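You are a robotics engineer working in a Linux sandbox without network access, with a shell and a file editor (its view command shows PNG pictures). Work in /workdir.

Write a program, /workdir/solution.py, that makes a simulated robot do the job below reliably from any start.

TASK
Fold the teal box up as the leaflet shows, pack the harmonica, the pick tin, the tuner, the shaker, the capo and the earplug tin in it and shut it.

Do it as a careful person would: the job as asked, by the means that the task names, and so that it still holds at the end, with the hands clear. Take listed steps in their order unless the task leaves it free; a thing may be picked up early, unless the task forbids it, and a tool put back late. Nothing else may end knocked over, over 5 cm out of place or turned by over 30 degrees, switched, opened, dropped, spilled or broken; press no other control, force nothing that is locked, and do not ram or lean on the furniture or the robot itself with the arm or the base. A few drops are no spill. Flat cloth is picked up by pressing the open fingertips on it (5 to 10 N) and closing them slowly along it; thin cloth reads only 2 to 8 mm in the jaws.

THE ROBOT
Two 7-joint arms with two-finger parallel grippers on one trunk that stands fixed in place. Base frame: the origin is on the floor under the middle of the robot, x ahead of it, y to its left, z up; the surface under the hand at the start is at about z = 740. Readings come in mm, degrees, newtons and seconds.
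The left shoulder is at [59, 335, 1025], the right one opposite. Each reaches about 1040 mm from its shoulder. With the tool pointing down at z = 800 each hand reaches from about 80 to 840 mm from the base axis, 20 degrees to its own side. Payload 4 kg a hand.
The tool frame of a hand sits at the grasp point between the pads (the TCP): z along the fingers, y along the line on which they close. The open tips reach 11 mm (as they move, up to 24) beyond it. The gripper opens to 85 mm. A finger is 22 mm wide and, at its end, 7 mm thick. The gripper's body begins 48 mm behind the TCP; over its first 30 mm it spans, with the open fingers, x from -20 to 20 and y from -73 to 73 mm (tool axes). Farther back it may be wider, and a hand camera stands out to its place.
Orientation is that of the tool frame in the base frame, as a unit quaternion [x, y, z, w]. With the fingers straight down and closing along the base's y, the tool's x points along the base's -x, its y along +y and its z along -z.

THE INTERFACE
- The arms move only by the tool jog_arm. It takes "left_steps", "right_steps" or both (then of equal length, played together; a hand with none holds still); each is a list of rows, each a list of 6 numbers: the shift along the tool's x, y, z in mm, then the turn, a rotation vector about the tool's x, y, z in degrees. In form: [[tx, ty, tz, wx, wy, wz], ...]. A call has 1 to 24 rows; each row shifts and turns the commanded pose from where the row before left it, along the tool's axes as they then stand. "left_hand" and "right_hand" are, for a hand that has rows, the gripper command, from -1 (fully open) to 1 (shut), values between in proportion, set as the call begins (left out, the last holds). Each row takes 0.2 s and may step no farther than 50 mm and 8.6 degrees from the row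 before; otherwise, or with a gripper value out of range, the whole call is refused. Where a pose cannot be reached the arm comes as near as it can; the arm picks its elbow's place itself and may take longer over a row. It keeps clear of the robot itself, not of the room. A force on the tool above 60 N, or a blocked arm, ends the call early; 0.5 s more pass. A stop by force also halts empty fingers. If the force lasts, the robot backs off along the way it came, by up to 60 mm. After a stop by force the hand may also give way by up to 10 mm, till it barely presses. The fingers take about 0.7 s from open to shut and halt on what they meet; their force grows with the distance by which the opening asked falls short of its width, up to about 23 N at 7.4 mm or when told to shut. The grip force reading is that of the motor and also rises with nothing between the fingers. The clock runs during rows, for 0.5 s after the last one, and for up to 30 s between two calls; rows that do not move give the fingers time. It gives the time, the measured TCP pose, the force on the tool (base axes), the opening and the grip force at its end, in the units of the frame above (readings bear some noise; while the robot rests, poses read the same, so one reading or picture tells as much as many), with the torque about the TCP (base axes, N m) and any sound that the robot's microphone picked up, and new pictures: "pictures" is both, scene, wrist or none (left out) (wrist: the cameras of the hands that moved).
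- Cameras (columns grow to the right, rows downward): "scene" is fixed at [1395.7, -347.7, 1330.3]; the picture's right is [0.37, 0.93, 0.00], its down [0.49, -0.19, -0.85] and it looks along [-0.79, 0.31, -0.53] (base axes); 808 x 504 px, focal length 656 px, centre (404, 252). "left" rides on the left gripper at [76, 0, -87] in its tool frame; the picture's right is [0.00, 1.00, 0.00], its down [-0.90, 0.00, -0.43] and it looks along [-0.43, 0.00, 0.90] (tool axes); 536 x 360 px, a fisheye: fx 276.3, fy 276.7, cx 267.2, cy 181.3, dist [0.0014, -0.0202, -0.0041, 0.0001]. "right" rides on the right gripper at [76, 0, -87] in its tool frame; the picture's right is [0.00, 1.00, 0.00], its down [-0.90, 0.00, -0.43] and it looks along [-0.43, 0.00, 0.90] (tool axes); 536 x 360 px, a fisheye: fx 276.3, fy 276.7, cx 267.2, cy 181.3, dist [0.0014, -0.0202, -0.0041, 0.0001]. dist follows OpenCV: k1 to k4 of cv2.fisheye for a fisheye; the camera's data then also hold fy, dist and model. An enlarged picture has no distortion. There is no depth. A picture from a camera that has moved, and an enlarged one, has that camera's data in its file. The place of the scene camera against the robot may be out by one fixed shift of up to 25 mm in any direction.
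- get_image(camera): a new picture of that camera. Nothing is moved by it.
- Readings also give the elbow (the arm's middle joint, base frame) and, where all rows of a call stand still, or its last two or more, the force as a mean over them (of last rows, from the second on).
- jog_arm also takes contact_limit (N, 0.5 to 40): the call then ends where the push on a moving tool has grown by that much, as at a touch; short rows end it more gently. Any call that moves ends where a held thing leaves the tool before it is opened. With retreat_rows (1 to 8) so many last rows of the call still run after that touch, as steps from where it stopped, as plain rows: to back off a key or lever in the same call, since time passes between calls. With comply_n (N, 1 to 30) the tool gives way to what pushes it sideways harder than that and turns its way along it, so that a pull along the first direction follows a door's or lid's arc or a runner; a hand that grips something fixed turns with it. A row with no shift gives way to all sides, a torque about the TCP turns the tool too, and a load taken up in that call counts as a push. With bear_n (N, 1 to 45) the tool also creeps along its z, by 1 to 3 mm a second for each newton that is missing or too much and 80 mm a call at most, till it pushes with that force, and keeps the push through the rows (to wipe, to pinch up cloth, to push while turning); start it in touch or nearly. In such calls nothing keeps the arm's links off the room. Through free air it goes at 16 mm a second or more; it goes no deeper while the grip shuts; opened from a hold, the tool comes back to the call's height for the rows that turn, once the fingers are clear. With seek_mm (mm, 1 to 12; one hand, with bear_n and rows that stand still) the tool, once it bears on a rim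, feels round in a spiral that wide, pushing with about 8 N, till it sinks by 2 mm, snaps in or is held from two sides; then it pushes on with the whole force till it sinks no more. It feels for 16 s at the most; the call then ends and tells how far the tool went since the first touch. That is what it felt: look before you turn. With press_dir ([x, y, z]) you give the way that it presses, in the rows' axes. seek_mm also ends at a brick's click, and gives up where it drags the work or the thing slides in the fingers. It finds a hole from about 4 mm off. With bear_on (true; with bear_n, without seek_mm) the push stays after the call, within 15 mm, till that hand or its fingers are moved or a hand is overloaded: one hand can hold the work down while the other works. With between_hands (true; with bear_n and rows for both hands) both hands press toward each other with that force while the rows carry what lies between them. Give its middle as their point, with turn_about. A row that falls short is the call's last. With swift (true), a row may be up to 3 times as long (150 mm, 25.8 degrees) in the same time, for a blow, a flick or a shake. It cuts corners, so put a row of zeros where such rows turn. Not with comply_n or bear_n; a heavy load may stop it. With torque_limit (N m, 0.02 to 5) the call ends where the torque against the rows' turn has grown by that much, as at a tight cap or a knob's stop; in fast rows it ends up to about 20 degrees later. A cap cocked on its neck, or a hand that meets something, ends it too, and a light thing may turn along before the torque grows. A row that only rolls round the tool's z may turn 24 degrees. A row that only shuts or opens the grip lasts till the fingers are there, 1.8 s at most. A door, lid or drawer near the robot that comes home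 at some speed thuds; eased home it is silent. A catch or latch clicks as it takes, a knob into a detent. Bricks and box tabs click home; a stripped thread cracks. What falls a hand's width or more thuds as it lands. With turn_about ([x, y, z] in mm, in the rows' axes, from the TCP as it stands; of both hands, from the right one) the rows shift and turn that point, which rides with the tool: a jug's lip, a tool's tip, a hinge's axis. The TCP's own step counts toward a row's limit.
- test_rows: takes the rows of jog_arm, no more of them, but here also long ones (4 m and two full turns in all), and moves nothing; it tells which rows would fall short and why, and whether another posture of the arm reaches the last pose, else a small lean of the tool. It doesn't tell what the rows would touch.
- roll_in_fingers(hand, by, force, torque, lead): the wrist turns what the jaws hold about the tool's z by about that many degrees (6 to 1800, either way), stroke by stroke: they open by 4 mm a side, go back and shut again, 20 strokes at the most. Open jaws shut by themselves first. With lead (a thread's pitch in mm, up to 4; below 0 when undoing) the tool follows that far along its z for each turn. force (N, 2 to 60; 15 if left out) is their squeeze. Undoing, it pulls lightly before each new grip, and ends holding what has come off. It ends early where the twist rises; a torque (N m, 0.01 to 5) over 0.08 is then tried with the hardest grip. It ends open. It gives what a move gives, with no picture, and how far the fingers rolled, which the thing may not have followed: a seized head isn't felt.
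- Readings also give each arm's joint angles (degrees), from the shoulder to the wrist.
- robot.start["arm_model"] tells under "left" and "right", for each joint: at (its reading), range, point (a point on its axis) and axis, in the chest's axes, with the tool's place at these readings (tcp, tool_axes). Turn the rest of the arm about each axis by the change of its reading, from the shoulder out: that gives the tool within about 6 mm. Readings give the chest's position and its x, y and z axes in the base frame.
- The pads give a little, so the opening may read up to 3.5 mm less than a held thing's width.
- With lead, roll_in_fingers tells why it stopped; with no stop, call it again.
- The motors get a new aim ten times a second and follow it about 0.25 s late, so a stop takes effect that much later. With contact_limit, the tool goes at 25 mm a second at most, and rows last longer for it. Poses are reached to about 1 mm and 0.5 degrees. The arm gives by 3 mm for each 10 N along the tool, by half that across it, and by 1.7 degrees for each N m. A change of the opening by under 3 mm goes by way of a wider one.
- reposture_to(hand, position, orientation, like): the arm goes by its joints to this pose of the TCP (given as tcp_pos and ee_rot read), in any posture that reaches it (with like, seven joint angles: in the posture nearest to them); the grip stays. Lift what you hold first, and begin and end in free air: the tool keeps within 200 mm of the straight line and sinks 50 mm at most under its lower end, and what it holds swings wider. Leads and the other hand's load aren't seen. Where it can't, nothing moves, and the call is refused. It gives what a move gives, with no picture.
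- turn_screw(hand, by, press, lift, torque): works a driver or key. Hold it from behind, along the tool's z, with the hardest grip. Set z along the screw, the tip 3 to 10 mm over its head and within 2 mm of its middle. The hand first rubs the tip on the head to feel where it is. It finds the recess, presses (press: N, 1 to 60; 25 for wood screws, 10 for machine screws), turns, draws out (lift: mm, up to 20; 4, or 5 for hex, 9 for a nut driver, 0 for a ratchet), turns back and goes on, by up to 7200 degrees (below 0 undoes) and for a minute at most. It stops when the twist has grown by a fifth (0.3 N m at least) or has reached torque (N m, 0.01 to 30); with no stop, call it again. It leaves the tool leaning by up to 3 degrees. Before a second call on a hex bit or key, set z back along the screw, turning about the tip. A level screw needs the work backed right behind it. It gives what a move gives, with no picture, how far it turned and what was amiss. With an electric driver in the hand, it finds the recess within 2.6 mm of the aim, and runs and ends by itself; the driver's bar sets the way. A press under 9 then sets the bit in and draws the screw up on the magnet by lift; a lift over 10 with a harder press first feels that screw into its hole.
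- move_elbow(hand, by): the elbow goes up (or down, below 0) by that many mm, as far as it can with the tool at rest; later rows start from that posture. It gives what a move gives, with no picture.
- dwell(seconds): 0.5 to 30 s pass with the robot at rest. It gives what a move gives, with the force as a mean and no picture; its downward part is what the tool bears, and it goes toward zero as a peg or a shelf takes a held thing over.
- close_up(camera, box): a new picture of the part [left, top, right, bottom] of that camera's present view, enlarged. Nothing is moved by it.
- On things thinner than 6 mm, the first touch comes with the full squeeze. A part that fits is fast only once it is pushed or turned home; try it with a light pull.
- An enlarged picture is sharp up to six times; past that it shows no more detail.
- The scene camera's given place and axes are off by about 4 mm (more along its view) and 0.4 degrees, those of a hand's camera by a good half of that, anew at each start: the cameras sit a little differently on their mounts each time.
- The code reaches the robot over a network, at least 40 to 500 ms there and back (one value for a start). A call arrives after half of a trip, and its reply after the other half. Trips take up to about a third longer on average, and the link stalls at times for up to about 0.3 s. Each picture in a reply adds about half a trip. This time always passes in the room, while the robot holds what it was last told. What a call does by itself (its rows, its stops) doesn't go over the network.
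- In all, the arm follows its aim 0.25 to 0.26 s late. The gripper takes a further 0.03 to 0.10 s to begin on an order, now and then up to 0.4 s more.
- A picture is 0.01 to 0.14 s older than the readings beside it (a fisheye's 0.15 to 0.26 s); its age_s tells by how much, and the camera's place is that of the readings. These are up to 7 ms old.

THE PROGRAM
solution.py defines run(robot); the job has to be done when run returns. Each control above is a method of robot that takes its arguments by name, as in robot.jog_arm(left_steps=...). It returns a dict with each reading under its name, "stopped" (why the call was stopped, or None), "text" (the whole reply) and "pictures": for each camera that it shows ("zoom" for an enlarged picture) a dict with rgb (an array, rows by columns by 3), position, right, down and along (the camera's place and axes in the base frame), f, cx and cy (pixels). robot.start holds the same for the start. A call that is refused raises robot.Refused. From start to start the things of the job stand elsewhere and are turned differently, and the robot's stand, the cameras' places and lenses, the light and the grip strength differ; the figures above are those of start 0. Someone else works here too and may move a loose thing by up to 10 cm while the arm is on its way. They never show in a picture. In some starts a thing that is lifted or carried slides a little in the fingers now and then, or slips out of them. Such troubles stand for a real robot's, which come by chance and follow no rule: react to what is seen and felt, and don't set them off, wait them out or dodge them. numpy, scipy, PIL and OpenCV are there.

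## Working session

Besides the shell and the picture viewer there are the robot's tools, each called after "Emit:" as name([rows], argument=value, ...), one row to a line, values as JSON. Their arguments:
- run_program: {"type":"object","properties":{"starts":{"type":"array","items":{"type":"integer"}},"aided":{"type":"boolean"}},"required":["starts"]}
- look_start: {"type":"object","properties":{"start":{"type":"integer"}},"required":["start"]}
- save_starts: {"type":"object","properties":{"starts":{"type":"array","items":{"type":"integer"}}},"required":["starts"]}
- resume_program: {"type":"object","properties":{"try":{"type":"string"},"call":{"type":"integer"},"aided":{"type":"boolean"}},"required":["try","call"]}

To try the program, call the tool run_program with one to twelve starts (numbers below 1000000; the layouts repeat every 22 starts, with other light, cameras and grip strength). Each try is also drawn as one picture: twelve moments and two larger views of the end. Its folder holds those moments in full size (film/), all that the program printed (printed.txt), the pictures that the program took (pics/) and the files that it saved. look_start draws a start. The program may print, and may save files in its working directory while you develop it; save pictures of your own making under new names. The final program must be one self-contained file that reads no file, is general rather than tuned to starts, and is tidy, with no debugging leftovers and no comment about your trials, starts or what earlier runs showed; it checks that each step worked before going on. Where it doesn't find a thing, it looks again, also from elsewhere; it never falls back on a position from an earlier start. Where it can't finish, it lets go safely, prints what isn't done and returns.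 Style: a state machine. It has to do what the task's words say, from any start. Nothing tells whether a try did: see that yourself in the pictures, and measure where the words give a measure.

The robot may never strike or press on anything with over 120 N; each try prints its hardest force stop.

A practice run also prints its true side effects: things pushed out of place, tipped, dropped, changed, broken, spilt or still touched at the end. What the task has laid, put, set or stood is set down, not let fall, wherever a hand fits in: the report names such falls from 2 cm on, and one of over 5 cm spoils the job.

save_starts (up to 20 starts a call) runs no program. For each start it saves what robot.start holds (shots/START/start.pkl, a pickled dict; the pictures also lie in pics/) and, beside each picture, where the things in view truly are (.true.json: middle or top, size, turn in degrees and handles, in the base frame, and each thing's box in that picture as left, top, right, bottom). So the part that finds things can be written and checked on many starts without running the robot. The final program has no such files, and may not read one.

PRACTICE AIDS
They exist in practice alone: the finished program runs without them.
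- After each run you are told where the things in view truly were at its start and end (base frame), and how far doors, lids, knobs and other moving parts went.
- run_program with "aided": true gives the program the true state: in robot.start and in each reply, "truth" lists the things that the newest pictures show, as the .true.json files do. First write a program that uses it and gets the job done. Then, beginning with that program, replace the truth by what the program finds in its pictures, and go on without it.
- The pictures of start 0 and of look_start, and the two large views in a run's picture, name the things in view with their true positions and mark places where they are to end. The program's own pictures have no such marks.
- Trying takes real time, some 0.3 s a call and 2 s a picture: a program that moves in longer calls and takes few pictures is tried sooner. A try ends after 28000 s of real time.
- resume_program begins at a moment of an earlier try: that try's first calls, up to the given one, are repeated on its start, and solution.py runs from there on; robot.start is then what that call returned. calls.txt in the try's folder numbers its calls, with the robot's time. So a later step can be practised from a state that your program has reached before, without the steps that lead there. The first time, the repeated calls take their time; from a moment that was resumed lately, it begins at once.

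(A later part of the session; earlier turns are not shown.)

Emit:
run_program(starts=[167,176,177,178,179,180,181,182,183,184,185,192], aided=true)

```text
start 167: the program ran to its end; ended at 1090 s after 601 calls; force stops 0; side effects: none; picture: runs/051_start167/film.png
truly, at the start (base frame, mm): teal box middle [622.0, 21.0, 741.0], turned 4.0 degrees; harmonica middle [346.0, 84.0, 750.0], turned 119.0 degrees; teal box inside top [622.0, 23.0, 743.0], turned 4.0 degrees; pick tin middle [312.0, -47.0, 748.0], turned -67.0 degrees; tuner middle [318.0, 294.0, 751.0], turned -128.0 degrees; shaker middle [839.0, -37.0, 750.0], turned -62.0 degrees; capo middle [749.0, 335.0, 749.0], turned 26.0 degrees; earplug tin middle [941.0, 105.0, 749.0], turned -74.0 degrees; teal box left front ear middle [509.0, -85.0, 741.0], turned to -0.0 degrees (shut 90.0, open 0.0); teal box wall top middle [631.0, -101.0, 741.0], turned to -0.0 degrees (shut 90.0, open 0.0); teal box front wall middle [629.0, -74.0, 741.0], turned to -0.0 degrees (shut 90.0, open 0.0); teal box inner wall middle [633.0, -127.0, 741.0], turned to -0.0 degrees (shut 90.0, open 0.0); teal box left side middle [502.0, 12.0, 741.0], turned to 0.0 degrees (shut 90.0, open 0.0); teal box left lid wing middle [498.0, 201.0, 741.0], turned to 0.0 degrees (shut 90.0, open 0.0); teal box left back ear middle [495.0, 107.0, 741.0], turned to 0.0 degrees (shut 90.0, open 0.0); leaflet middle [622.0, 480.0, 873.0], turned 1.0 degrees
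truly, at the end (base frame, mm): teal box middle [512.0, 2.0, 741.0], turned 0.0 degrees; teal box wall top middle [512.0, -67.0, 789.0], turned to 90.5 degrees (shut 90.0, open 0.0); teal box front wall middle [512.0, -70.0, 765.0], turned to 89.4 degrees (shut 90.0, open 0.0); teal box lid flap middle [512.0, -58.0, 769.0], turned to 86.8 degrees (shut 90.0, open 0.0); teal box inner wall middle [512.0, -63.0, 765.0], turned to 88.6 degrees (shut 90.0, open 0.0); teal box back wall middle [512.0, 75.0, 765.0], turned to 87.3 degrees (shut 90.0, open 0.0); teal box right front ear middle [580.0, -66.0, 765.0], turned to 89.6 degrees (shut 90.0, open 0.0); teal box right back ear middle [582.0, 71.0, 765.0], turned to 89.4 degrees (shut 90.0, open 0.0); teal box lid middle [512.0, 9.0, 788.0], turned to 92.7 degrees (shut 90.0, open 0.0); teal box right lid wing middle [603.0, 7.0, 771.0], turned to 95.2 degrees (shut 90.0, open 0.0); teal box left side middle [415.0, 2.0, 765.0], turned to 89.3 degrees (shut 90.0, open 0.0); teal box right side middle [609.0, 2.0, 765.0], turned to 89.3 degrees (shut 90.0, open 0.0); leaflet middle [622.0, 480.0, 873.0], turned 1.0 degrees
truly, parts that move: teal box left front ear turns from 90 (shut) to 0 (open) degrees: -0 at the start, -21.8 to 155.7 on the way, 89.9 at the end; teal box wall top turns from 90 (shut) to 0 (open) degrees: -0 at the start, -0.5 to 95.6 on the way, 90.5 at the end; teal box front wall turns from 90 (shut) to 0 (open) degrees: -0 at the start, -0.1 to 90.5 on the way, 89.4 at the end; teal box inner wall turns from 90 (shut) to 0 (open) degrees: -0 at the start, -1 to 108.4 on the way, 88.6 at the end; teal box left side turns from 90 (shut) to 0 (open) degrees: 0 at the start, 0 to 143.9 on the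 way, 89.3 at the end; teal box left lid wing turns from 90 (shut) to 0 (open) degrees: 0 at the start, 0 to 160.1 on the way, 91.2 at the end; teal box left back ear turns from 90 (shut) to 0 (open) degrees: 0 at the start, -21.7 to 155.8 on the way, 89.4 at the end; teal box lid flap turns from 90 (shut) to 0 (open) degrees: 0 at the start, 0 to 110.1 on the way, 86.8 at the end
Trying to pack the things: the right hand stopped in row 8 (right hand): the held thing left the tool; the commanded pose is now the measured one.
END done

start 176: the program ran to its end; ended at 970 s after 623 calls; force stops 0; side effects: none; picture: runs/051_start176/film.png
truly, at the start (base frame, mm): teal box middle [623.0, -70.0, 741.0], turned -5.0 degrees; harmonica middle [408.0, -158.0, 750.0], turned 44.0 degrees; teal box inside top [623.0, -68.0, 743.0], turned -5.0 degrees; pick tin middle [445.0, -14.0, 748.0], turned 128.0 degrees; tuner middle [352.0, -28.0, 751.0], turned -176.0 degrees; shaker middle [1011.0, 89.0, 750.0], turned 177.0 degrees; capo middle [837.0, -43.0, 749.0], turned -37.0 degrees; earplug tin middle [849.0, 81.0, 749.0], turned 67.0 degrees; teal box left lid wing middle [531.0, 127.0, 741.0], turned to 0.0 degrees (shut 90.0, open 0.0); teal box left front ear middle [495.0, -156.0, 741.0], turned to -0.0 degrees (shut 90.0, open 0.0); leaflet middle [626.0, 379.0, 873.0], turned 1.0 degrees; teal box inner wall middle [610.0, -218.0, 741.0], turned to -0.0 degrees (shut 90.0, open 0.0); teal box wall top middle [612.0, -191.0, 741.0], turned to -0.0 degrees (shut 90.0, open 0.0); teal box lid flap middle [647.0, 200.0, 741.0], turned to 0.0 degrees (shut 90.0, open 0.0); teal box front wall middle [615.0, -165.0, 741.0], turned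 to -0.0 degrees (shut 90.0, open 0.0); teal box lid middle [640.0, 115.0, 741.0], turned to -0.0 degrees (shut 90.0, open 0.0)
truly, at the end (base frame, mm): teal box middle [532.0, -88.0, 741.0], turned 0.0 degrees; teal box wall top middle [532.0, -156.0, 789.0], turned to 89.5 degrees (shut 90.0, open 0.0); teal box front wall middle [532.0, -160.0, 765.0], turned to 89.4 degrees (shut 90.0, open 0.0); teal box lid flap middle [532.0, -148.0, 769.0], turned to 86.9 degrees (shut 90.0, open 0.0); teal box inner wall middle [532.0, -153.0, 765.0], turned to 89.7 degrees (shut 90.0, open 0.0); teal box back wall middle [532.0, -15.0, 765.0], turned to 87.3 degrees (shut 90.0, open 0.0); teal box right front ear middle [599.0, -157.0, 765.0], turned to 89.6 degrees (shut 90.0, open 0.0); teal box right back ear middle [603.0, -20.0, 765.0], turned to 89.4 degrees (shut 90.0, open 0.0); teal box lid middle [532.0, -81.0, 789.0], turned to 92.6 degrees (shut 90.0, open 0.0); teal box right lid wing middle [623.0, -84.0, 771.0], turned to 94.6 degrees (shut 90.0, open 0.0); teal box right side middle [629.0, -88.0, 765.0], turned to 89.2 degrees (shut 90.0, open 0.0); teal box left side middle [435.0, -87.0, 765.0], turned to 89.2 degrees (shut 90.0, open 0.0); leaflet middle [626.0, 379.0, 873.0], turned 1.0 degrees
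truly, parts that move: teal box left lid wing turns from 90 (shut) to 0 (open) degrees: 0 at the start, 0 to 159.8 on the way, 91.1 at the end; teal box left front ear turns from 90 (shut) to 0 (open) degrees: -0 at the start, -20.6 to 156.1 on the way, 89.6 at the end; teal box inner wall turns from 90 (shut) to 0 (open) degrees: -0 at the start, -0.5 to 109.5 on the way, 89.7 at the end; teal box wall top turns from 90 (shut) to 0 (open) degrees: -0 at the start, -0.1 to 90 on the way, 89.5 at the end; teal box lid flap turns from 90 (shut) to 0 (open) degrees: 0 at the start, 0 to 102.9 on the way, 86.9 at the end; teal box front wall turns from 90 (shut) to 0 (open) degrees: -0 at the start, -0.1 to 90.5 on the way, 89.4 at the end; teal box lid turns from 90 (shut) to 0 (open) degrees: -0 at the start, -0.4 to 92.6 on the way, 92.6 at the end; teal box left back ear turns from 90 (shut) to 0 (open) degrees: 0 at the start, -20.6 to 156.8 on the way, 89.4 at the end
END done

start 177: the program ran to its end; ended at 1192 s after 685 calls; force stops 0; side effects: none; picture: runs/051_start177/film.png
truly, at the start (base frame, mm): teal box middle [617.0, -77.0, 741.0], turned 16.0 degrees; harmonica middle [399.0, -117.0, 750.0], turned -92.0 degrees; teal box inside top [616.0, -76.0, 743.0], turned 16.0 degrees; pick tin middle [334.0, 37.0, 748.0], turned -93.0 degrees; tuner middle [303.0, -76.0, 751.0], turned 130.0 degrees; shaker middle [836.0, 160.0, 750.0], turned -3.0 degrees; capo middle [866.0, -57.0, 749.0], turned 6.0 degrees; earplug tin middle [1002.0, -76.0, 749.0], turned -109.0 degrees; teal box left front ear middle [528.0, -204.0, 741.0], turned to -0.0 degrees (shut 90.0, open 0.0); teal box left lid wing middle [459.0, 73.0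, 741.0], turned to 0.0 degrees (shut 90.0, open 0.0); teal box left side middle [501.0, -110.0, 741.0], turned to 0.0 degrees (shut 90.0, open 0.0); teal box lid flap middle [542.0, 183.0, 741.0], turned to 0.0 degrees (shut 90.0, open 0.0); teal box lid middle [566.0, 101.0, 741.0], turned to -0.0 degrees (shut 90.0, open 0.0); teal box front wall middle [643.0, -169.0, 741.0], turned to -0.0 degrees (shut 90.0, open 0.0); teal box wall top middle [650.0, -195.0, 741.0], turned to -0.0 degrees (shut 90.0, open 0.0); teal box inner wall middle [657.0, -220.0, 741.0], turned to -0.0 degrees (shut 90.0, open 0.0)
truly, at the end (base frame, mm): teal box middle [560.0, -90.0, 741.0], turned 3.0 degrees; teal box wall top middle [563.0, -158.0, 789.0], turned to 90.1 degrees (shut 90.0, open 0.0); teal box front wall middle [564.0, -162.0, 765.0], turned to 89.4 degrees (shut 90.0, open 0.0); teal box back wall middle [557.0, -17.0, 765.0], turned to 87.3 degrees (shut 90.0, open 0.0); teal box inner wall middle [563.0, -154.0, 765.0], turned to 89.0 degrees (shut 90.0, open 0.0); teal box lid flap middle [563.0, -150.0, 769.0], turned to 86.6 degrees (shut 90.0, open 0.0); teal box right front ear middle [631.0, -155.0, 765.0], turned to 89.6 degrees (shut 90.0, open 0.0); teal box right back ear middle [627.0, -18.0, 765.0], turned to 89.4 degrees (shut 90.0, open 0.0); teal box lid middle [560.0, -83.0, 788.0], turned to 93.0 degrees (shut 90.0, open 0.0); teal box right lid wing middle [651.0, -81.0, 770.0], turned to 93.7 degrees (shut 90.0, open 0.0); teal box right side middle [657.0, -85.0, 765.0], turned to 89.3 degrees (shut 90.0, open 0.0); teal box left side middle [464.0, -94.0, 765.0], turned to 89.3 degrees (shut 90.0, open 0.0); leaflet middle [621.0, 375.0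, 873.0], turned -1.0 degrees
truly, parts that move: teal box left front ear turns from 90 (shut) to 0 (open) degrees: -0 at the start, -25 to 156.7 on the way, 90.5 at the end; teal box left lid wing turns from 90 (shut) to 0 (open) degrees: 0 at the start, 0 to 160.5 on the way, 90.7 at the end; teal box left side turns from 90 (shut) to 0 (open) degrees: 0 at the start, 0 to 145.1 on the way, 89.3 at the end; teal box lid flap turns from 90 (shut) to 0 (open) degrees: 0 at the start, 0 to 99.5 on the way, 86.6 at the end; teal box lid turns from 90 (shut) to 0 (open) degrees: -0 at the start, -0.5 to 93 on the way, 93 at the end; teal box front wall turns from 90 (shut) to 0 (open) degrees: -0 at the start, -0.2 to 90.5 on the way, 89.4 at the end; teal box wall top turns from 90 (shut) to 0 (open) degrees: -0 at the start, -0 to 96.8 on the way, 90.1 at the end; teal box inner wall turns from 90 (shut) to 0 (open) degrees: -0 at the start, -0.5 to 108.9 on the way, 89 at the end
Trying to pack the things: the shaker met something on its way down.
END done

start 178: the program ran to its end; ended at 965 s after 643 calls; force stops 0; side effects: none; picture: runs/051_start178/film.png
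truly, at the start (base frame, mm): teal box middle [647.0, -48.0, 741.0], turned 13.0 degrees; harmonica middle [370.0, -72.0, 750.0], turned 153.0 degrees; teal box inside top [646.0, -46.0, 743.0], turned 13.0 degrees; pick tin middle [390.0, 33.0, 748.0], turned -89.0 degrees; tuner middle [268.0, -107.0, 751.0], turned 82.0 degrees; shaker middle [958.0, 99.0, 750.0], turned 122.0 degrees; capo middle [852.0, 22.0, 749.0], turned -86.0 degrees; earplug tin middle [877.0, -103.0, 749.0], turned 148.0 degrees; teal box left front ear middle [552.0, -170.0, 741.0], turned to -0.0 degrees (shut 90.0, open 0.0); teal box left side middle [530.0, -75.0, 741.0], turned to 0.0 degrees (shut 90.0, open 0.0); teal box left lid wing middle [496.0, 110.0, 741.0], turned to 0.0 degrees (shut 90.0, open 0.0); teal box wall top middle [675.0, -166.0, 741.0], turned to -0.0 degrees (shut 90.0, open 0.0); teal box front wall middle [669.0, -140.0, 741.0], turned to -0.0 degrees (shut 90.0, open 0.0); teal box inner wall middle [681.0, -192.0, 741.0], turned to 0.0 degrees (shut 90.0, open 0.0); teal box lid flap middle [584.0, 216.0, 741.0], turned to 0.0 degrees (shut 90.0, open 0.0); teal box lid middle [604.0, 133.0, 741.0], turned to -0.0 degrees (shut 90.0, open 0.0)
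truly, at the end (base frame, mm): teal box middle [545.0, -83.0, 741.0], turned 4.0 degrees; earplug tin middle [604.0, -108.0, 752.0], turned -135.0 degrees; teal box wall top middle [549.0, -151.0, 789.0], turned to 89.2 degrees (shut 90.0, open 0.0); teal box front wall middle [550.0, -154.0, 765.0], turned to 89.4 degrees (shut 90.0, open 0.0); teal box lid flap middle [549.0, -143.0, 770.0], turned to 87.2 degrees (shut 90.0, open 0.0); teal box inner wall middle [549.0, -147.0, 766.0], turned to 89.9 degrees (shut 90.0, open 0.0); teal box back wall middle [540.0, -10.0, 765.0], turned to 87.3 degrees (shut 90.0, open 0.0); teal box lid middle [545.0, -75.0, 789.0], turned to 92.3 degrees (shut 90.0, open 0.0); teal box right lid wing middle [635.0, -73.0, 771.0], turned to 95.1 degrees (shut 90.0, open 0.0); teal box right side middle [642.0, -76.0, 765.0], turned to 89.2 degrees (shut 90.0, open 0.0); teal box left side middle [448.0, -89.0, 765.0], turned to 89.2 degrees (shut 90.0, open 0.0); leaflet middle [667.0, 391.0, 873.0], turned -2.0 degrees
truly, parts that move: teal box left front ear turns from 90 (shut) to 0 (open) degrees: -0 at the start, -9.5 to 156.4 on the way, 89.6 at the end; teal box left side turns from 90 (shut) to 0 (open) degrees: 0 at the start, 0 to 139.1 on the way, 89.2 at the end; teal box left lid wing turns from 90 (shut) to 0 (open) degrees: 0 at the start, 0 to 160.2 on the way, 90.8 at the end; teal box wall top turns from 90 (shut) to 0 (open) degrees: -0 at the start, -0 to 89.7 on the way, 89.2 at the end; teal box front wall turns from 90 (shut) to 0 (open) degrees: -0 at the start, -0.2 to 90.5 on the way, 89.4 at the end; teal box inner wall turns from 90 (shut) to 0 (open) degrees: 0 at the start, -0.1 to 111.7 on the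 way, 89.9 at the end; teal box lid flap turns from 90 (shut) to 0 (open) degrees: 0 at the start, 0 to 104.9 on the way, 87.2 at the end; teal box lid turns from 90 (shut) to 0 (open) degrees: -0 at the start, -0.7 to 92.3 on the way, 92.3 at the end
Trying to move things out of the way: the right hand stopped in row 7 (right hand): the held thing left the tool; the commanded pose is now the measured one.
END done

start 179: the program ran to its end; ended at 924 s after 613 calls; force stops 0; side effects: none; picture: runs/051_start179/film.png
truly, at the start (base frame, mm): teal box middle [594.0, -55.0, 741.0], turned -14.0 degrees; harmonica middle [343.0, -80.0, 750.0], turned 135.0 degrees; teal box inside top [595.0, -53.0, 743.0], turned -14.0 degrees; pick tin middle [391.0, 25.0, 748.0], turned -138.0 degrees; tuner middle [378.0, 120.0, 751.0], turned 79.0 degrees; shaker middle [864.0, 106.0, 750.0], turned 10.0 degrees; capo middle [838.0, 27.0, 749.0], turned -81.0 degrees; earplug tin middle [806.0, -180.0, 749.0], turned -169.0 degrees; leaflet middle [576.0, 389.0, 873.0], turned -1.0 degrees; teal box left lid wing middle [532.0, 154.0, 741.0], turned to 0.0 degrees (shut 90.0, open 0.0); teal box inner wall middle [559.0, -199.0, 741.0], turned to -0.0 degrees (shut 90.0, open 0.0); teal box left back ear middle [500.0, 65.0, 741.0], turned to 0.0 degrees (shut 90.0, open 0.0); teal box lid flap middle [658.0, 208.0, 741.0], turned to 0.0 degrees (shut 90.0, open 0.0); teal box wall top middle [566.0, -174.0, 741.0], turned to -0.0 degrees (shut 90.0, open 0.0); teal box lid middle [638.0, 125.0, 741.0], turned to -0.0 degrees (shut 90.0, open 0.0); teal box front wall middle [572.0, -147.0, 741.0], turned to -0.0 degrees (shut 90.0, open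 0.0)
truly, at the end (base frame, mm): teal box middle [542.0, -77.0, 741.0], turned -3.0 degrees; teal box wall top middle [539.0, -145.0, 789.0], turned to 90.0 degrees (shut 90.0, open 0.0); teal box front wall middle [539.0, -149.0, 765.0], turned to 89.4 degrees (shut 90.0, open 0.0); teal box inner wall middle [539.0, -141.0, 765.0], turned to 89.1 degrees (shut 90.0, open 0.0); teal box lid flap middle [539.0, -137.0, 768.0], turned to 86.5 degrees (shut 90.0, open 0.0); teal box back wall middle [546.0, -4.0, 765.0], turned to 87.3 degrees (shut 90.0, open 0.0); teal box right front ear middle [606.0, -148.0, 765.0], turned to 89.6 degrees (shut 90.0, open 0.0); teal box right back ear middle [616.0, -12.0, 765.0], turned to 89.4 degrees (shut 90.0, open 0.0); teal box lid middle [542.0, -70.0, 788.0], turned to 93.1 degrees (shut 90.0, open 0.0); teal box right lid wing middle [633.0, -77.0, 770.0], turned to 94.5 degrees (shut 90.0, open 0.0); teal box right side middle [639.0, -81.0, 765.0], turned to 89.3 degrees (shut 90.0, open 0.0); teal box left side middle [445.0, -72.0, 765.0], turned to 89.3 degrees (shut 90.0, open 0.0); leaflet middle [576.0, 389.0, 873.0], turned -1.0 degrees
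truly, parts that move: teal box left lid wing turns from 90 (shut) to 0 (open) degrees: 0 at the start, 0 to 160.5 on the way, 90.3 at the end; teal box inner wall turns from 90 (shut) to 0 (open) degrees: -0 at the start, -0 to 109.6 on the way, 89.1 at the end; teal box left back ear turns from 90 (shut) to 0 (open) degrees: 0 at the start, -19.2 to 157.7 on the way, 89.4 at the end; teal box lid flap turns from 90 (shut) to 0 (open) degrees: 0 at the start, 0 to 103.9 on the way, 86.5 at the end; teal box wall top turns from 90 (shut) to 0 (open) degrees: -0 at the start, -0 to 90.4 on the way, 90 at the end; teal box lid turns from 90 (shut) to 0 (open) degrees: -0 at the start, -0.5 to 93.1 on the way, 93.1 at the end; teal box front wall turns from 90 (shut) to 0 (open) degrees: -0 at the start, -0.2 to 90 on the way, 89.4 at the end; teal box back wall turns from 90 (shut) to 0 (open) degrees: -0 at the start, -0.2 to 90.5 on the way, 87.3 at the end
END done

start 180: the program ran to its end; ended at 907 s after 614 calls; force stops 0; side effects: none; picture: runs/051_start180/film.png
truly, at the start (base frame, mm): teal box middle [624.0, -16.0, 741.0], turned 9.0 degrees; harmonica middle [390.0, -45.0, 750.0], turned 124.0 degrees; teal box inside top [624.0, -14.0, 743.0], turned 9.0 degrees; pick tin middle [298.0, 71.0, 748.0], turned 47.0 degrees; tuner middle [393.0, 64.0, 751.0], turned -60.0 degrees; shaker middle [828.0, -151.0, 750.0], turned 106.0 degrees; capo middle [948.0, -166.0, 749.0], turned -74.0 degrees; earplug tin middle [880.0, -59.0, 749.0], turned 30.0 degrees; teal box left front ear middle [521.0, -131.0, 741.0], turned to -0.0 degrees (shut 90.0, open 0.0); teal box inner wall middle [647.0, -163.0, 741.0], turned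 to 0.0 degrees (shut 90.0, open 0.0); teal box wall top middle [643.0, -137.0, 741.0], turned to -0.0 degrees (shut 90.0, open 0.0); teal box front wall middle [639.0, -110.0, 741.0], turned to -0.0 degrees (shut 90.0, open 0.0); teal box left side middle [505.0, -35.0, 741.0], turned to 0.0 degrees (shut 90.0, open 0.0); teal box left lid wing middle [486.0, 153.0, 741.0], turned to 0.0 degrees (shut 90.0, open 0.0); teal box left back ear middle [491.0, 59.0, 741.0], turned to 0.0 degrees (shut 90.0, open 0.0); teal box lid middle [595.0, 167.0, 741.0], turned to -0.0 degrees (shut 90.0, open 0.0)
truly, at the end (base frame, mm): teal box middle [535.0, -80.0, 741.0], turned 2.0 degrees; teal box wall top middle [538.0, -148.0, 789.0], turned to 89.7 degrees (shut 90.0, open 0.0); teal box front wall middle [538.0, -152.0, 765.0], turned to 89.4 degrees (shut 90.0, open 0.0); teal box lid flap middle [538.0, -140.0, 769.0], turned to 86.9 degrees (shut 90.0, open 0.0); teal box inner wall middle [538.0, -144.0, 765.0], turned to 89.4 degrees (shut 90.0, open 0.0); teal box back wall middle [533.0, -7.0, 765.0], turned to 87.3 degrees (shut 90.0, open 0.0); teal box right front ear middle [605.0, -146.0, 765.0], turned to 89.6 degrees (shut 90.0, open 0.0); teal box right back ear middle [603.0, -9.0, 765.0], turned to 89.4 degrees (shut 90.0, open 0.0); teal box lid middle [535.0, -73.0, 788.0], turned to 92.7 degrees (shut 90.0, open 0.0); teal box right lid wing middle [626.0, -72.0, 771.0], turned to 95.0 degrees (shut 90.0, open 0.0); teal box left side middle [439.0, -83.0, 765.0], turned to 89.2 degrees (shut 90.0, open 0.0); teal box right side middle [632.0, -76.0, 765.0], turned to 89.3 degrees (shut 90.0, open 0.0); leaflet middle [668.0, 390.0, 873.0], turned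 -2.0 degrees
truly, parts that move: teal box left front ear turns from 90 (shut) to 0 (open) degrees: -0 at the start, -14.1 to 156.8 on the way, 89.6 at the end; teal box inner wall turns from 90 (shut) to 0 (open) degrees: 0 at the start, 0 to 109.4 on the way, 89.4 at the end; teal box wall top turns from 90 (shut) to 0 (open) degrees: -0 at the start, -0 to 90.2 on the way, 89.7 at the end; teal box front wall turns from 90 (shut) to 0 (open) degrees: -0 at the start, -0.1 to 90.5 on the way, 89.4 at the end; teal box left side turns from 90 (shut) to 0 (open) degrees: 0 at the start, 0 to 141.3 on the way, 89.2 at the end; teal box left lid wing turns from 90 (shut) to 0 (open) degrees: 0 at the start, 0 to 160.4 on the way, 90.6 at the end; teal box left back ear turns from 90 (shut) to 0 (open) degrees: 0 at the start, -14.1 to 155 on the way, 89.4 at the end; teal box lid turns from 90 (shut) to 0 (open) degrees: -0 at the start, -0.7 to 92.7 on the way, 92.7 at the end
END done

start 181: the program ran to its end; ended at 960 s after 601 calls; force stops 0; side effects: none; picture: runs/051_start181/film.png
truly, at the start (base frame, mm): teal box middle [481.0, -39.0, 741.0], turned -53.0 degrees; harmonica middle [269.0, -86.0, 750.0], turned -62.0 degrees; teal box inside top [482.0, -38.0, 743.0], turned -53.0 degrees; pick tin middle [326.0, -198.0, 748.0], turned -167.0 degrees; tuner middle [316.0, 141.0, 751.0], turned -57.0 degrees; shaker middle [799.0, -87.0, 750.0], turned 137.0 degrees; capo middle [683.0, -137.0, 749.0], turned -161.0 degrees; earplug tin middle [917.0, -102.0, 749.0], turned 89.0 degrees; teal box left back ear middle [485.0, 114.0, 741.0], turned to 0.0 degrees (shut 90.0, open 0.0); teal box right front ear middle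 [475.0, -193.0, 741.0], turned to -0.0 degrees (shut 90.0, open 0.0); teal box left side middle [409.0, 57.0, 741.0], turned to 0.0 degrees (shut 90.0, open 0.0); teal box inner wall middle [362.0, -128.0, 741.0], turned to 0.0 degrees (shut 90.0, open 0.0); teal box wall top middle [383.0, -112.0, 741.0], turned to -0.0 degrees (shut 90.0, open 0.0); teal box front wall middle [405.0, -96.0, 741.0], turned to -0.0 degrees (shut 90.0, open 0.0); teal box left lid wing middle [566.0, 162.0, 741.0], turned to 0.0 degrees (shut 90.0, open 0.0); teal box right side middle [553.0, -135.0, 741.0], turned to 0.0 degrees (shut 90.0, open 0.0)
truly, at the end (base frame, mm): teal box middle [524.0, -85.0, 741.0], turned -4.0 degrees; teal box wall top middle [520.0, -153.0, 789.0], turned to 90.1 degrees (shut 90.0, open 0.0); teal box front wall middle [519.0, -156.0, 765.0], turned to 89.4 degrees (shut 90.0, open 0.0); teal box inner wall middle [520.0, -149.0, 765.0], turned to 89.1 degrees (shut 90.0, open 0.0); teal box back wall middle [528.0, -12.0, 765.0], turned to 87.4 degrees (shut 90.0, open 0.0); teal box lid flap middle [520.0, -145.0, 767.0], turned to 86.1 degrees (shut 90.0, open 0.0); teal box right front ear middle [587.0, -157.0, 765.0], turned to 89.6 degrees (shut 90.0, open 0.0); teal box right back ear middle [598.0, -21.0, 765.0], turned to 89.4 degrees (shut 90.0, open 0.0); teal box lid middle [524.0, -78.0, 787.0], turned to 93.6 degrees (shut 90.0, open 0.0); teal box right lid wing middle [614.0, -86.0, 770.0], turned to 94.9 degrees (shut 90.0, open 0.0); teal box left side middle [427.0, -79.0, 765.0], turned to 89.4 degrees (shut 90.0, open 0.0); teal box right side middle [620.0, -91.0, 765.0], turned to 89.4 degrees (shut 90.0, open 0.0);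 leaflet middle [614.0, 381.0, 873.0], turned 1.0 degrees
truly, parts that move: teal box left back ear turns from 90 (shut) to 0 (open) degrees: 0 at the start, -22.4 to 155.4 on the way, 89.4 at the end; teal box right front ear turns from 90 (shut) to 0 (open) degrees: -0 at the start, -23.4 to 155.7 on the way, 89.6 at the end; teal box left side turns from 90 (shut) to 0 (open) degrees: 0 at the start, 0 to 144.2 on the way, 89.4 at the end; teal box inner wall turns from 90 (shut) to 0 (open) degrees: 0 at the start, 0 to 109.7 on the way, 89.1 at the end; teal box wall top turns from 90 (shut) to 0 (open) degrees: -0 at the start, -0 to 91.8 on the way, 90.1 at the end; teal box front wall turns from 90 (shut) to 0 (open) degrees: -0 at the start, -0.1 to 90.5 on the way, 89.4 at the end; teal box left lid wing turns from 90 (shut) to 0 (open) degrees: 0 at the start, 0 to 162.1 on the way, 91.4 at the end; teal box right side turns from 90 (shut) to 0 (open) degrees: 0 at the start, 0 to 144.6 on the way, 89.4 at the end
END done

start 182: the program ran to its end; ended at 961 s after 607 calls; force stops 0; side effects: none; picture: runs/051_start182/film.png
truly, at the start (base frame, mm): teal box middle [563.0, -87.0, 741.0], turned -5.0 degrees; harmonica middle [372.0, 112.0, 750.0], turned -104.0 degrees; teal box inside top [564.0, -85.0, 743.0], turned -5.0 degrees; pick tin middle [384.0, 201.0, 748.0], turned 168.0 degrees; tuner middle [337.0, -99.0, 751.0], turned -81.0 degrees; shaker middle [914.0, 32.0, 750.0], turned -143.0 degrees; capo middle [765.0, 0.0, 749.0], turned -92.0 degrees; earplug tin middle [848.0, -38.0, 749.0], turned -16.0 degrees; leaflet middle [582.0, 378.0, 873.0], turned 1.0 degrees; teal box lid flap middle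 [588.0, 183.0, 741.0], turned to 0.0 degrees (shut 90.0, open 0.0); teal box left lid wing middle [471.0, 111.0, 741.0], turned to 0.0 degrees (shut 90.0, open 0.0); teal box lid middle [580.0, 98.0, 741.0], turned to -0.0 degrees (shut 90.0, open 0.0); teal box left back ear middle [453.0, 19.0, 741.0], turned to 0.0 degrees (shut 90.0, open 0.0); teal box back wall middle [572.0, 8.0, 741.0], turned to -0.0 degrees (shut 90.0, open 0.0); teal box left front ear middle [435.0, -173.0, 741.0], turned to -0.0 degrees (shut 90.0, open 0.0); teal box right lid wing middle [690.0, 91.0, 741.0], turned to 0.0 degrees (shut 90.0, open 0.0)
truly, at the end (base frame, mm): teal box middle [544.0, -97.0, 741.0], turned -3.0 degrees; teal box wall top middle [540.0, -165.0, 789.0], turned to 89.9 degrees (shut 90.0, open 0.0); teal box front wall middle [540.0, -169.0, 765.0], turned to 89.4 degrees (shut 90.0, open 0.0); teal box inner wall middle [540.0, -161.0, 765.0], turned to 89.2 degrees (shut 90.0, open 0.0); teal box lid flap middle [541.0, -157.0, 767.0], turned to 86.2 degrees (shut 90.0, open 0.0); teal box back wall middle [548.0, -24.0, 765.0], turned to 87.4 degrees (shut 90.0, open 0.0); teal box right front ear middle [608.0, -169.0, 765.0], turned to 89.6 degrees (shut 90.0, open 0.0); teal box lid middle [544.0, -90.0, 788.0], turned to 93.4 degrees (shut 90.0, open 0.0); teal box right lid wing middle [634.0, -98.0, 770.0], turned to 95.7 degrees (shut 90.0, open 0.0); teal box right side middle [641.0, -102.0, 765.0], turned to 89.3 degrees (shut 90.0, open 0.0); teal box left side middle [447.0, -91.0, 765.0], turned to 89.3 degrees (shut 90.0, open 0.0); leaflet middle [582.0, 378.0, 873.0], turned 1.0 degrees
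truly, parts that move: teal box lid flap turns from 90 (shut) to 0 (open) degrees: 0 at the start, 0 to 105.8 on the way, 86.2 at the end; teal box left lid wing turns from 90 (shut) to 0 (open) degrees: 0 at the start, 0 to 159.7 on the way, 90.9 at the end; teal box lid turns from 90 (shut) to 0 (open) degrees: -0 at the start, -0.5 to 93.4 on the way, 93.4 at the end; teal box left back ear turns from 90 (shut) to 0 (open) degrees: 0 at the start, -22.2 to 156.9 on the way, 89.4 at the end; teal box back wall turns from 90 (shut) to 0 (open) degrees: -0 at the start, -0.2 to 90.5 on the way, 87.4 at the end; teal box left front ear turns from 90 (shut) to 0 (open) degrees: -0 at the start, -22.2 to 158 on the way, 89.6 at the end; teal box right lid wing turns from 90 (shut) to 0 (open) degrees: 0 at the start, 0 to 172 on the way, 95.7 at the end; teal box right back ear turns from 90 (shut) to 0 (open) degrees: 0 at the start, -23.5 to 153.5 on the way, 89.4 at the end
END done

start 183: the program ran to its end; ended at 926 s after 616 calls; force stops 0; side effects: none; picture: runs/051_start183/film.png
truly, at the start (base frame, mm): teal box middle [606.0, -48.0, 741.0], turned 10.0 degrees; harmonica middle [377.0, -132.0, 750.0], turned -39.0 degrees; teal box inside top [606.0, -46.0, 743.0], turned 10.0 degrees; pick tin middle [355.0, 126.0, 748.0], turned -100.0 degrees; tuner middle [299.0, -27.0, 751.0], turned 55.0 degrees; shaker middle [840.0, 68.0, 750.0], turned 45.0 degrees; capo middle [856.0, -121.0, 749.0], turned -28.0 degrees; earplug tin middle [909.0, 146.0, 749.0], turned 32.0 degrees; leaflet middle [571.0, 393.0, 873.0], turned 2.0 degrees; teal box lid flap middle [559.0, 219.0, 741.0], turned to 0.0 degrees (shut 90.0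, open 0.0); teal box left lid wing middle [465.0, 119.0, 741.0], turned to 0.0 degrees (shut 90.0, open 0.0); teal box lid middle [574.0, 135.0, 741.0], turned to -0.0 degrees (shut 90.0, open 0.0); teal box right lid wing middle [682.0, 156.0, 741.0], turned to 0.0 degrees (shut 90.0, open 0.0); teal box left back ear middle [471.0, 25.0, 741.0], turned to 0.0 degrees (shut 90.0, open 0.0); teal box back wall middle [590.0, 46.0, 741.0], turned to -0.0 degrees (shut 90.0, open 0.0); teal box left front ear middle [505.0, -165.0, 741.0], turned to -0.0 degrees (shut 90.0, open 0.0)
truly, at the end (base frame, mm): teal box middle [548.0, -89.0, 741.0], turned -1.0 degrees; teal box wall top middle [547.0, -158.0, 789.0], turned to 90.2 degrees (shut 90.0, open 0.0); teal box front wall middle [547.0, -161.0, 765.0], turned to 89.4 degrees (shut 90.0, open 0.0); teal box inner wall middle [547.0, -154.0, 765.0], turned to 89.0 degrees (shut 90.0, open 0.0); teal box lid flap middle [547.0, -149.0, 768.0], turned to 86.3 degrees (shut 90.0, open 0.0); teal box back wall middle [549.0, -16.0, 765.0], turned to 87.4 degrees (shut 90.0, open 0.0); teal box right front ear middle [614.0, -159.0, 765.0], turned to 89.6 degrees (shut 90.0, open 0.0); teal box right back ear middle [619.0, -22.0, 765.0], turned to 89.4 degrees (shut 90.0, open 0.0); teal box lid middle [548.0, -82.0, 788.0], turned to 93.3 degrees (shut 90.0, open 0.0); teal box right lid wing middle [638.0, -86.0, 770.0], turned to 95.2 degrees (shut 90.0, open 0.0); teal box right side middle [645.0, -91.0, 765.0], turned to 89.3 degrees (shut 90.0, open 0.0); teal box left side middle [451.0, -87.0, 765.0], turned to 89.3 degrees (shut 90.0, open 0.0); leaflet middle [571.0, 393.0, 873.0], turned 2.0 degrees
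truly, parts that move: teal box lid flap turns from 90 (shut) to 0 (open) degrees: 0 at the start, 0 to 101.8 on the way, 86.3 at the end; teal box left lid wing turns from 90 (shut) to 0 (open) degrees: 0 at the start, 0 to 159.8 on the way, 90.1 at the end; teal box lid turns from 90 (shut) to 0 (open) degrees: -0 at the start, -0.6 to 93.3 on the way, 93.3 at the end; teal box right lid wing turns from 90 (shut) to 0 (open) degrees: 0 at the start, 0 to 172 on the way, 95.2 at the end; teal box left back ear turns from 90 (shut) to 0 (open) degrees: 0 at the start, -10.8 to 156.6 on the way, 89.4 at the end; teal box back wall turns from 90 (shut) to 0 (open) degrees: -0 at the start, -0.2 to 90.5 on the way, 87.4 at the end; teal box left front ear turns from 90 (shut) to 0 (open) degrees: -0 at the start, -10.8 to 155.3 on the way, 89.6 at the end; teal box right back ear turns from 90 (shut) to 0 (open) degrees: 0 at the start, -22.4 to 154 on the way, 89.4 at the end
END done

start 184: the program ran to its end; ended at 1027 s after 607 calls; force stops 0; side effects: none; picture: runs/051_start184/film.png
truly, at the start (base frame, mm): teal box middle [574.0, -91.0, 741.0], turned -18.0 degrees; harmonica middle [367.0, -168.0, 750.0], turned -131.0 degrees; teal box inside top [575.0, -89.0, 743.0], turned -18.0 degrees; pick tin middle [331.0, 21.0, 748.0], turned 178.0 degrees; tuner middle [339.0, -59.0, 751.0], turned -21.0 degrees; shaker middle [904.0, -4.0, 750.0], turned -134.0 degrees; capo middle [854.0, -122.0, 749.0], turned 100.0 degrees; earplug tin middle [878.0, 97.0, 749.0], turned 167.0 degrees; teal box inner wall middle [529.0, -233.0, 741.0], turned to -0.0 degrees (shut 90.0, open 0.0); teal box wall top middle [537.0, -207.0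, 741.0], turned to -0.0 degrees (shut 90.0, open 0.0); teal box front wall middle [545.0, -182.0, 741.0], turned to -0.0 degrees (shut 90.0, open 0.0); teal box left front ear middle [430.0, -147.0, 741.0], turned to -0.0 degrees (shut 90.0, open 0.0); teal box left lid wing middle [526.0, 122.0, 741.0], turned to 0.0 degrees (shut 90.0, open 0.0); teal box left back ear middle [488.0, 36.0, 741.0], turned to 0.0 degrees (shut 90.0, open 0.0); teal box right front ear middle [659.0, -220.0, 741.0], turned to -0.0 degrees (shut 90.0, open 0.0); teal box left side middle [459.0, -55.0, 741.0], turned to 0.0 degrees (shut 90.0, open 0.0)
truly, at the end (base frame, mm): teal box middle [549.0, -96.0, 741.0], turned -4.0 degrees; teal box wall top middle [545.0, -165.0, 789.0], turned to 90.5 degrees (shut 90.0, open 0.0); teal box front wall middle [545.0, -168.0, 765.0], turned to 89.4 degrees (shut 90.0, open 0.0); teal box lid flap middle [546.0, -156.0, 769.0], turned to 86.6 degrees (shut 90.0, open 0.0); teal box inner wall middle [545.0, -161.0, 765.0], turned to 88.7 degrees (shut 90.0, open 0.0); teal box back wall middle [554.0, -24.0, 765.0], turned to 87.3 degrees (shut 90.0, open 0.0); teal box right front ear middle [613.0, -169.0, 765.0], turned to 89.6 degrees (shut 90.0, open 0.0); teal box lid middle [550.0, -89.0, 788.0], turned to 92.9 degrees (shut 90.0, open 0.0); teal box right lid wing middle [640.0, -98.0, 770.0], turned to 94.6 degrees (shut 90.0, open 0.0); teal box right side middle [646.0, -102.0, 765.0], turned to 89.4 degrees (shut 90.0, open 0.0); teal box left side middle [453.0, -90.0, 765.0], turned to 89.4 degrees (shut 90.0, open 0.0); leaflet middle [581.0, 374.0, 873.0], turned -3.0 degrees
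truly, parts that move: teal box inner wall turns from 90 (shut) to 0 (open) degrees: -0 at the start, -0.1 to 108.7 on the way, 88.7 at the end; teal box wall top turns from 90 (shut) to 0 (open) degrees: -0 at the start, -0 to 91.9 on the way, 90.5 at the end; teal box front wall turns from 90 (shut) to 0 (open) degrees: -0 at the start, -0.1 to 90.5 on the way, 89.4 at the end; teal box left front ear turns from 90 (shut) to 0 (open) degrees: -0 at the start, -23.8 to 155.2 on the way, 89.6 at the end; teal box left lid wing turns from 90 (shut) to 0 (open) degrees: 0 at the start, 0 to 160.1 on the way, 90.6 at the end; teal box left back ear turns from 90 (shut) to 0 (open) degrees: 0 at the start, -23.8 to 154.8 on the way, 89.4 at the end; teal box right front ear turns from 90 (shut) to 0 (open) degrees: -0 at the start, -20.4 to 157.2 on the way, 89.6 at the end; teal box left side turns from 90 (shut) to 0 (open) degrees: 0 at the start, 0 to 144.7 on the way, 89.4 at the end
END done

start 185: the program ran to its end; ended at 930 s after 620 calls; force stops 0; side effects: none; picture: runs/051_start185/film.png
truly, at the start (base frame, mm): teal box middle [634.0, -8.0, 741.0], turned 1.0 degrees; harmonica middle [405.0, 108.0, 750.0], turned 157.0 degrees; teal box inside top [634.0, -6.0, 743.0], turned 1.0 degrees; pick tin middle [439.0, -142.0, 748.0], turned 175.0 degrees; tuner middle [335.0, -130.0, 751.0], turned -45.0 degrees; shaker middle [923.0, 49.0, 750.0], turned 156.0 degrees; capo middle [880.0, -73.0, 749.0], turned 141.0 degrees; earplug tin middle [943.0, -146.0, 749.0], turned 5.0 degrees; teal box left lid wing middle [520.0, 178.0, 741.0], turned to 0.0 degrees (shut 90.0, open 0.0); teal box left back ear middle [512.0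, 84.0, 741.0], turned to 0.0 degrees (shut 90.0, open 0.0); teal box lid middle [630.0, 177.0, 741.0], turned to -0.0 degrees (shut 90.0, open 0.0); teal box back wall middle [632.0, 87.0, 741.0], turned to -0.0 degrees (shut 90.0, open 0.0); leaflet middle [582.0, 393.0, 873.0], turned -1.0 degrees; teal box lid flap middle [628.0, 263.0, 741.0], turned to 0.0 degrees (shut 90.0, open 0.0); teal box left side middle [514.0, -11.0, 741.0], turned to 0.0 degrees (shut 90.0, open 0.0); teal box inner wall middle [638.0, -156.0, 741.0], turned to 0.0 degrees (shut 90.0, open 0.0)
truly, at the end (base frame, mm): teal box middle [545.0, -84.0, 741.0], turned -1.0 degrees; teal box wall top middle [544.0, -153.0, 789.0], turned to 89.6 degrees (shut 90.0, open 0.0); teal box front wall middle [544.0, -156.0, 765.0], turned to 89.4 degrees (shut 90.0, open 0.0); teal box inner wall middle [544.0, -149.0, 765.0], turned to 89.5 degrees (shut 90.0, open 0.0); teal box lid flap middle [544.0, -145.0, 768.0], turned to 86.2 degrees (shut 90.0, open 0.0); teal box back wall middle [546.0, -12.0, 765.0], turned to 87.4 degrees (shut 90.0, open 0.0); teal box right back ear middle [616.0, -17.0, 765.0], turned to 89.4 degrees (shut 90.0, open 0.0); teal box lid middle [545.0, -77.0, 788.0], turned to 93.4 degrees (shut 90.0, open 0.0); teal box right lid wing middle [635.0, -81.0, 770.0], turned to 95.4 degrees (shut 90.0, open 0.0); teal box right side middle [642.0, -86.0, 765.0], turned to 89.3 degrees (shut 90.0, open 0.0); teal box left side middle [448.0, -83.0, 765.0], turned to 89.3 degrees (shut 90.0, open 0.0); leaflet middle [582.0, 393.0, 873.0], turned -1.0 degrees
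truly, parts that move: teal box left lid wing turns from 90 (shut) to 0 (open) degrees: 0 at the start, 0 to 164.5 on the way, 93 at the end; teal box left back ear turns from 90 (shut) to 0 (open) degrees: 0 at the start, -25.6 to 154.2 on the way, 89.4 at the end; teal box lid turns from 90 (shut) to 0 (open) degrees: -0 at the start, -0.5 to 93.4 on the way, 93.4 at the end; teal box back wall turns from 90 (shut) to 0 (open) degrees: -0 at the start, -0.2 to 90.4 on the way, 87.4 at the end; teal box lid flap turns from 90 (shut) to 0 (open) degrees: 0 at the start, 0 to 99.8 on the way, 86.2 at the end; teal box left side turns from 90 (shut) to 0 (open) degrees: 0 at the start, 0 to 145.3 on the way, 89.3 at the end; teal box inner wall turns from 90 (shut) to 0 (open) degrees: 0 at the start, -0.4 to 109.3 on the way, 89.5 at the end; teal box right lid wing turns from 90 (shut) to 0 (open) degrees: 0 at the start, 0 to 172 on the way, 95.4 at the end
END done

start 192: the program ran to its end; ended at 1059 s after 671 calls; force stops 0; side effects: none; picture: runs/051_start192/film.png
truly, at the start (base frame, mm): teal box middle [643.0, -226.0, 741.0], turned -10.0 degrees; harmonica middle [444.0, -102.0, 750.0], turned -113.0 degrees; teal box inside top [643.0, -224.0, 743.0], turned -10.0 degrees; pick tin middle [488.0, 27.0, 748.0], turned -172.0 degrees; tuner middle [372.0, 3.0, 751.0], turned -56.0 degrees; shaker middle [839.0, -527.0, 750.0], turned -47.0 degrees; capo middle [929.0, -343.0, 749.0], turned 60.0 degrees; earplug tin middle [884.0, -156.0, 749.0], turned 106.0 degrees; teal box left front ear middle [508.0, -301.0, 741.0], turned to -0.0 degrees (shut 90.0, open 0.0); teal box inner wall middle [618.0, -372.0, 741.0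], turned to 0.0 degrees (shut 90.0, open 0.0); teal box wall top middle [622.0, -346.0, 741.0], turned to -0.0 degrees (shut 90.0, open 0.0); teal box front wall middle [627.0, -320.0, 741.0], turned to -0.0 degrees (shut 90.0, open 0.0); teal box left side middle [525.0, -205.0, 741.0], turned to 0.0 degrees (shut 90.0, open 0.0); teal box left lid wing middle [567.0, -22.0, 741.0], turned to 0.0 degrees (shut 90.0, open 0.0); teal box right front ear middle [745.0, -342.0, 741.0], turned to -0.0 degrees (shut 90.0, open 0.0); teal box left back ear middle [541.0, -112.0, 741.0], turned to 0.0 degrees (shut 90.0, open 0.0)
truly, at the end (base frame, mm): teal box middle [544.0, -177.0, 741.0], turned 5.0 degrees; teal box wall top middle [550.0, -245.0, 789.0], turned to 89.8 degrees (shut 90.0, open 0.0); teal box front wall middle [551.0, -248.0, 765.0], turned to 89.4 degrees (shut 90.0, open 0.0); teal box lid flap middle [550.0, -237.0, 769.0], turned to 86.9 degrees (shut 90.0, open 0.0); teal box inner wall middle [550.0, -241.0, 765.0], turned to 89.4 degrees (shut 90.0, open 0.0); teal box back wall middle [538.0, -104.0, 765.0], turned to 87.3 degrees (shut 90.0, open 0.0); teal box right front ear middle [618.0, -239.0, 765.0], turned to 89.6 degrees (shut 90.0, open 0.0); teal box lid middle [544.0, -170.0, 788.0], turned to 92.7 degrees (shut 90.0, open 0.0); teal box right lid wing middle [634.0, -164.0, 771.0], turned to 95.1 degrees (shut 90.0, open 0.0); teal box right side middle [641.0, -168.0, 765.0], turned to 89.3 degrees (shut 90.0, open 0.0); teal box left side middle [448.0, -185.0, 765.0], turned to 89.2 degrees (shut 90.0, open 0.0); leaflet middle [932.0, 116.0, 873.0], turned -46.0 degrees; green patch plug middle [932.0, -506.0, 746.0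], turned 137.0 degrees
truly, parts that move: teal box left front ear turns from 90 (shut) to 0 (open) degrees: -0 at the start, -13.3 to 156.4 on the way, 89.7 at the end; teal box inner wall turns from 90 (shut) to 0 (open) degrees: 0 at the start, 0 to 109.1 on the way, 89.4 at the end; teal box wall top turns from 90 (shut) to 0 (open) degrees: -0 at the start, -0 to 90.2 on the way, 89.8 at the end; teal box front wall turns from 90 (shut) to 0 (open) degrees: -0 at the start, -0.2 to 90.5 on the way, 89.4 at the end; teal box left side turns from 90 (shut) to 0 (open) degrees: 0 at the start, 0 to 140.9 on the way, 89.2 at the end; teal box left lid wing turns from 90 (shut) to 0 (open) degrees: 0 at the start, 0 to 172 on the way, 97.6 at the end; teal box right front ear turns from 90 (shut) to 0 (open) degrees: -0 at the start, -23.4 to 154 on the way, 89.6 at the end; teal box left back ear turns from 90 (shut) to 0 (open) degrees: 0 at the start, -13.3 to 154.5 on the way, 89.4 at the end
Trying to pack the things: the pick tin could not be picked up.
END done
```

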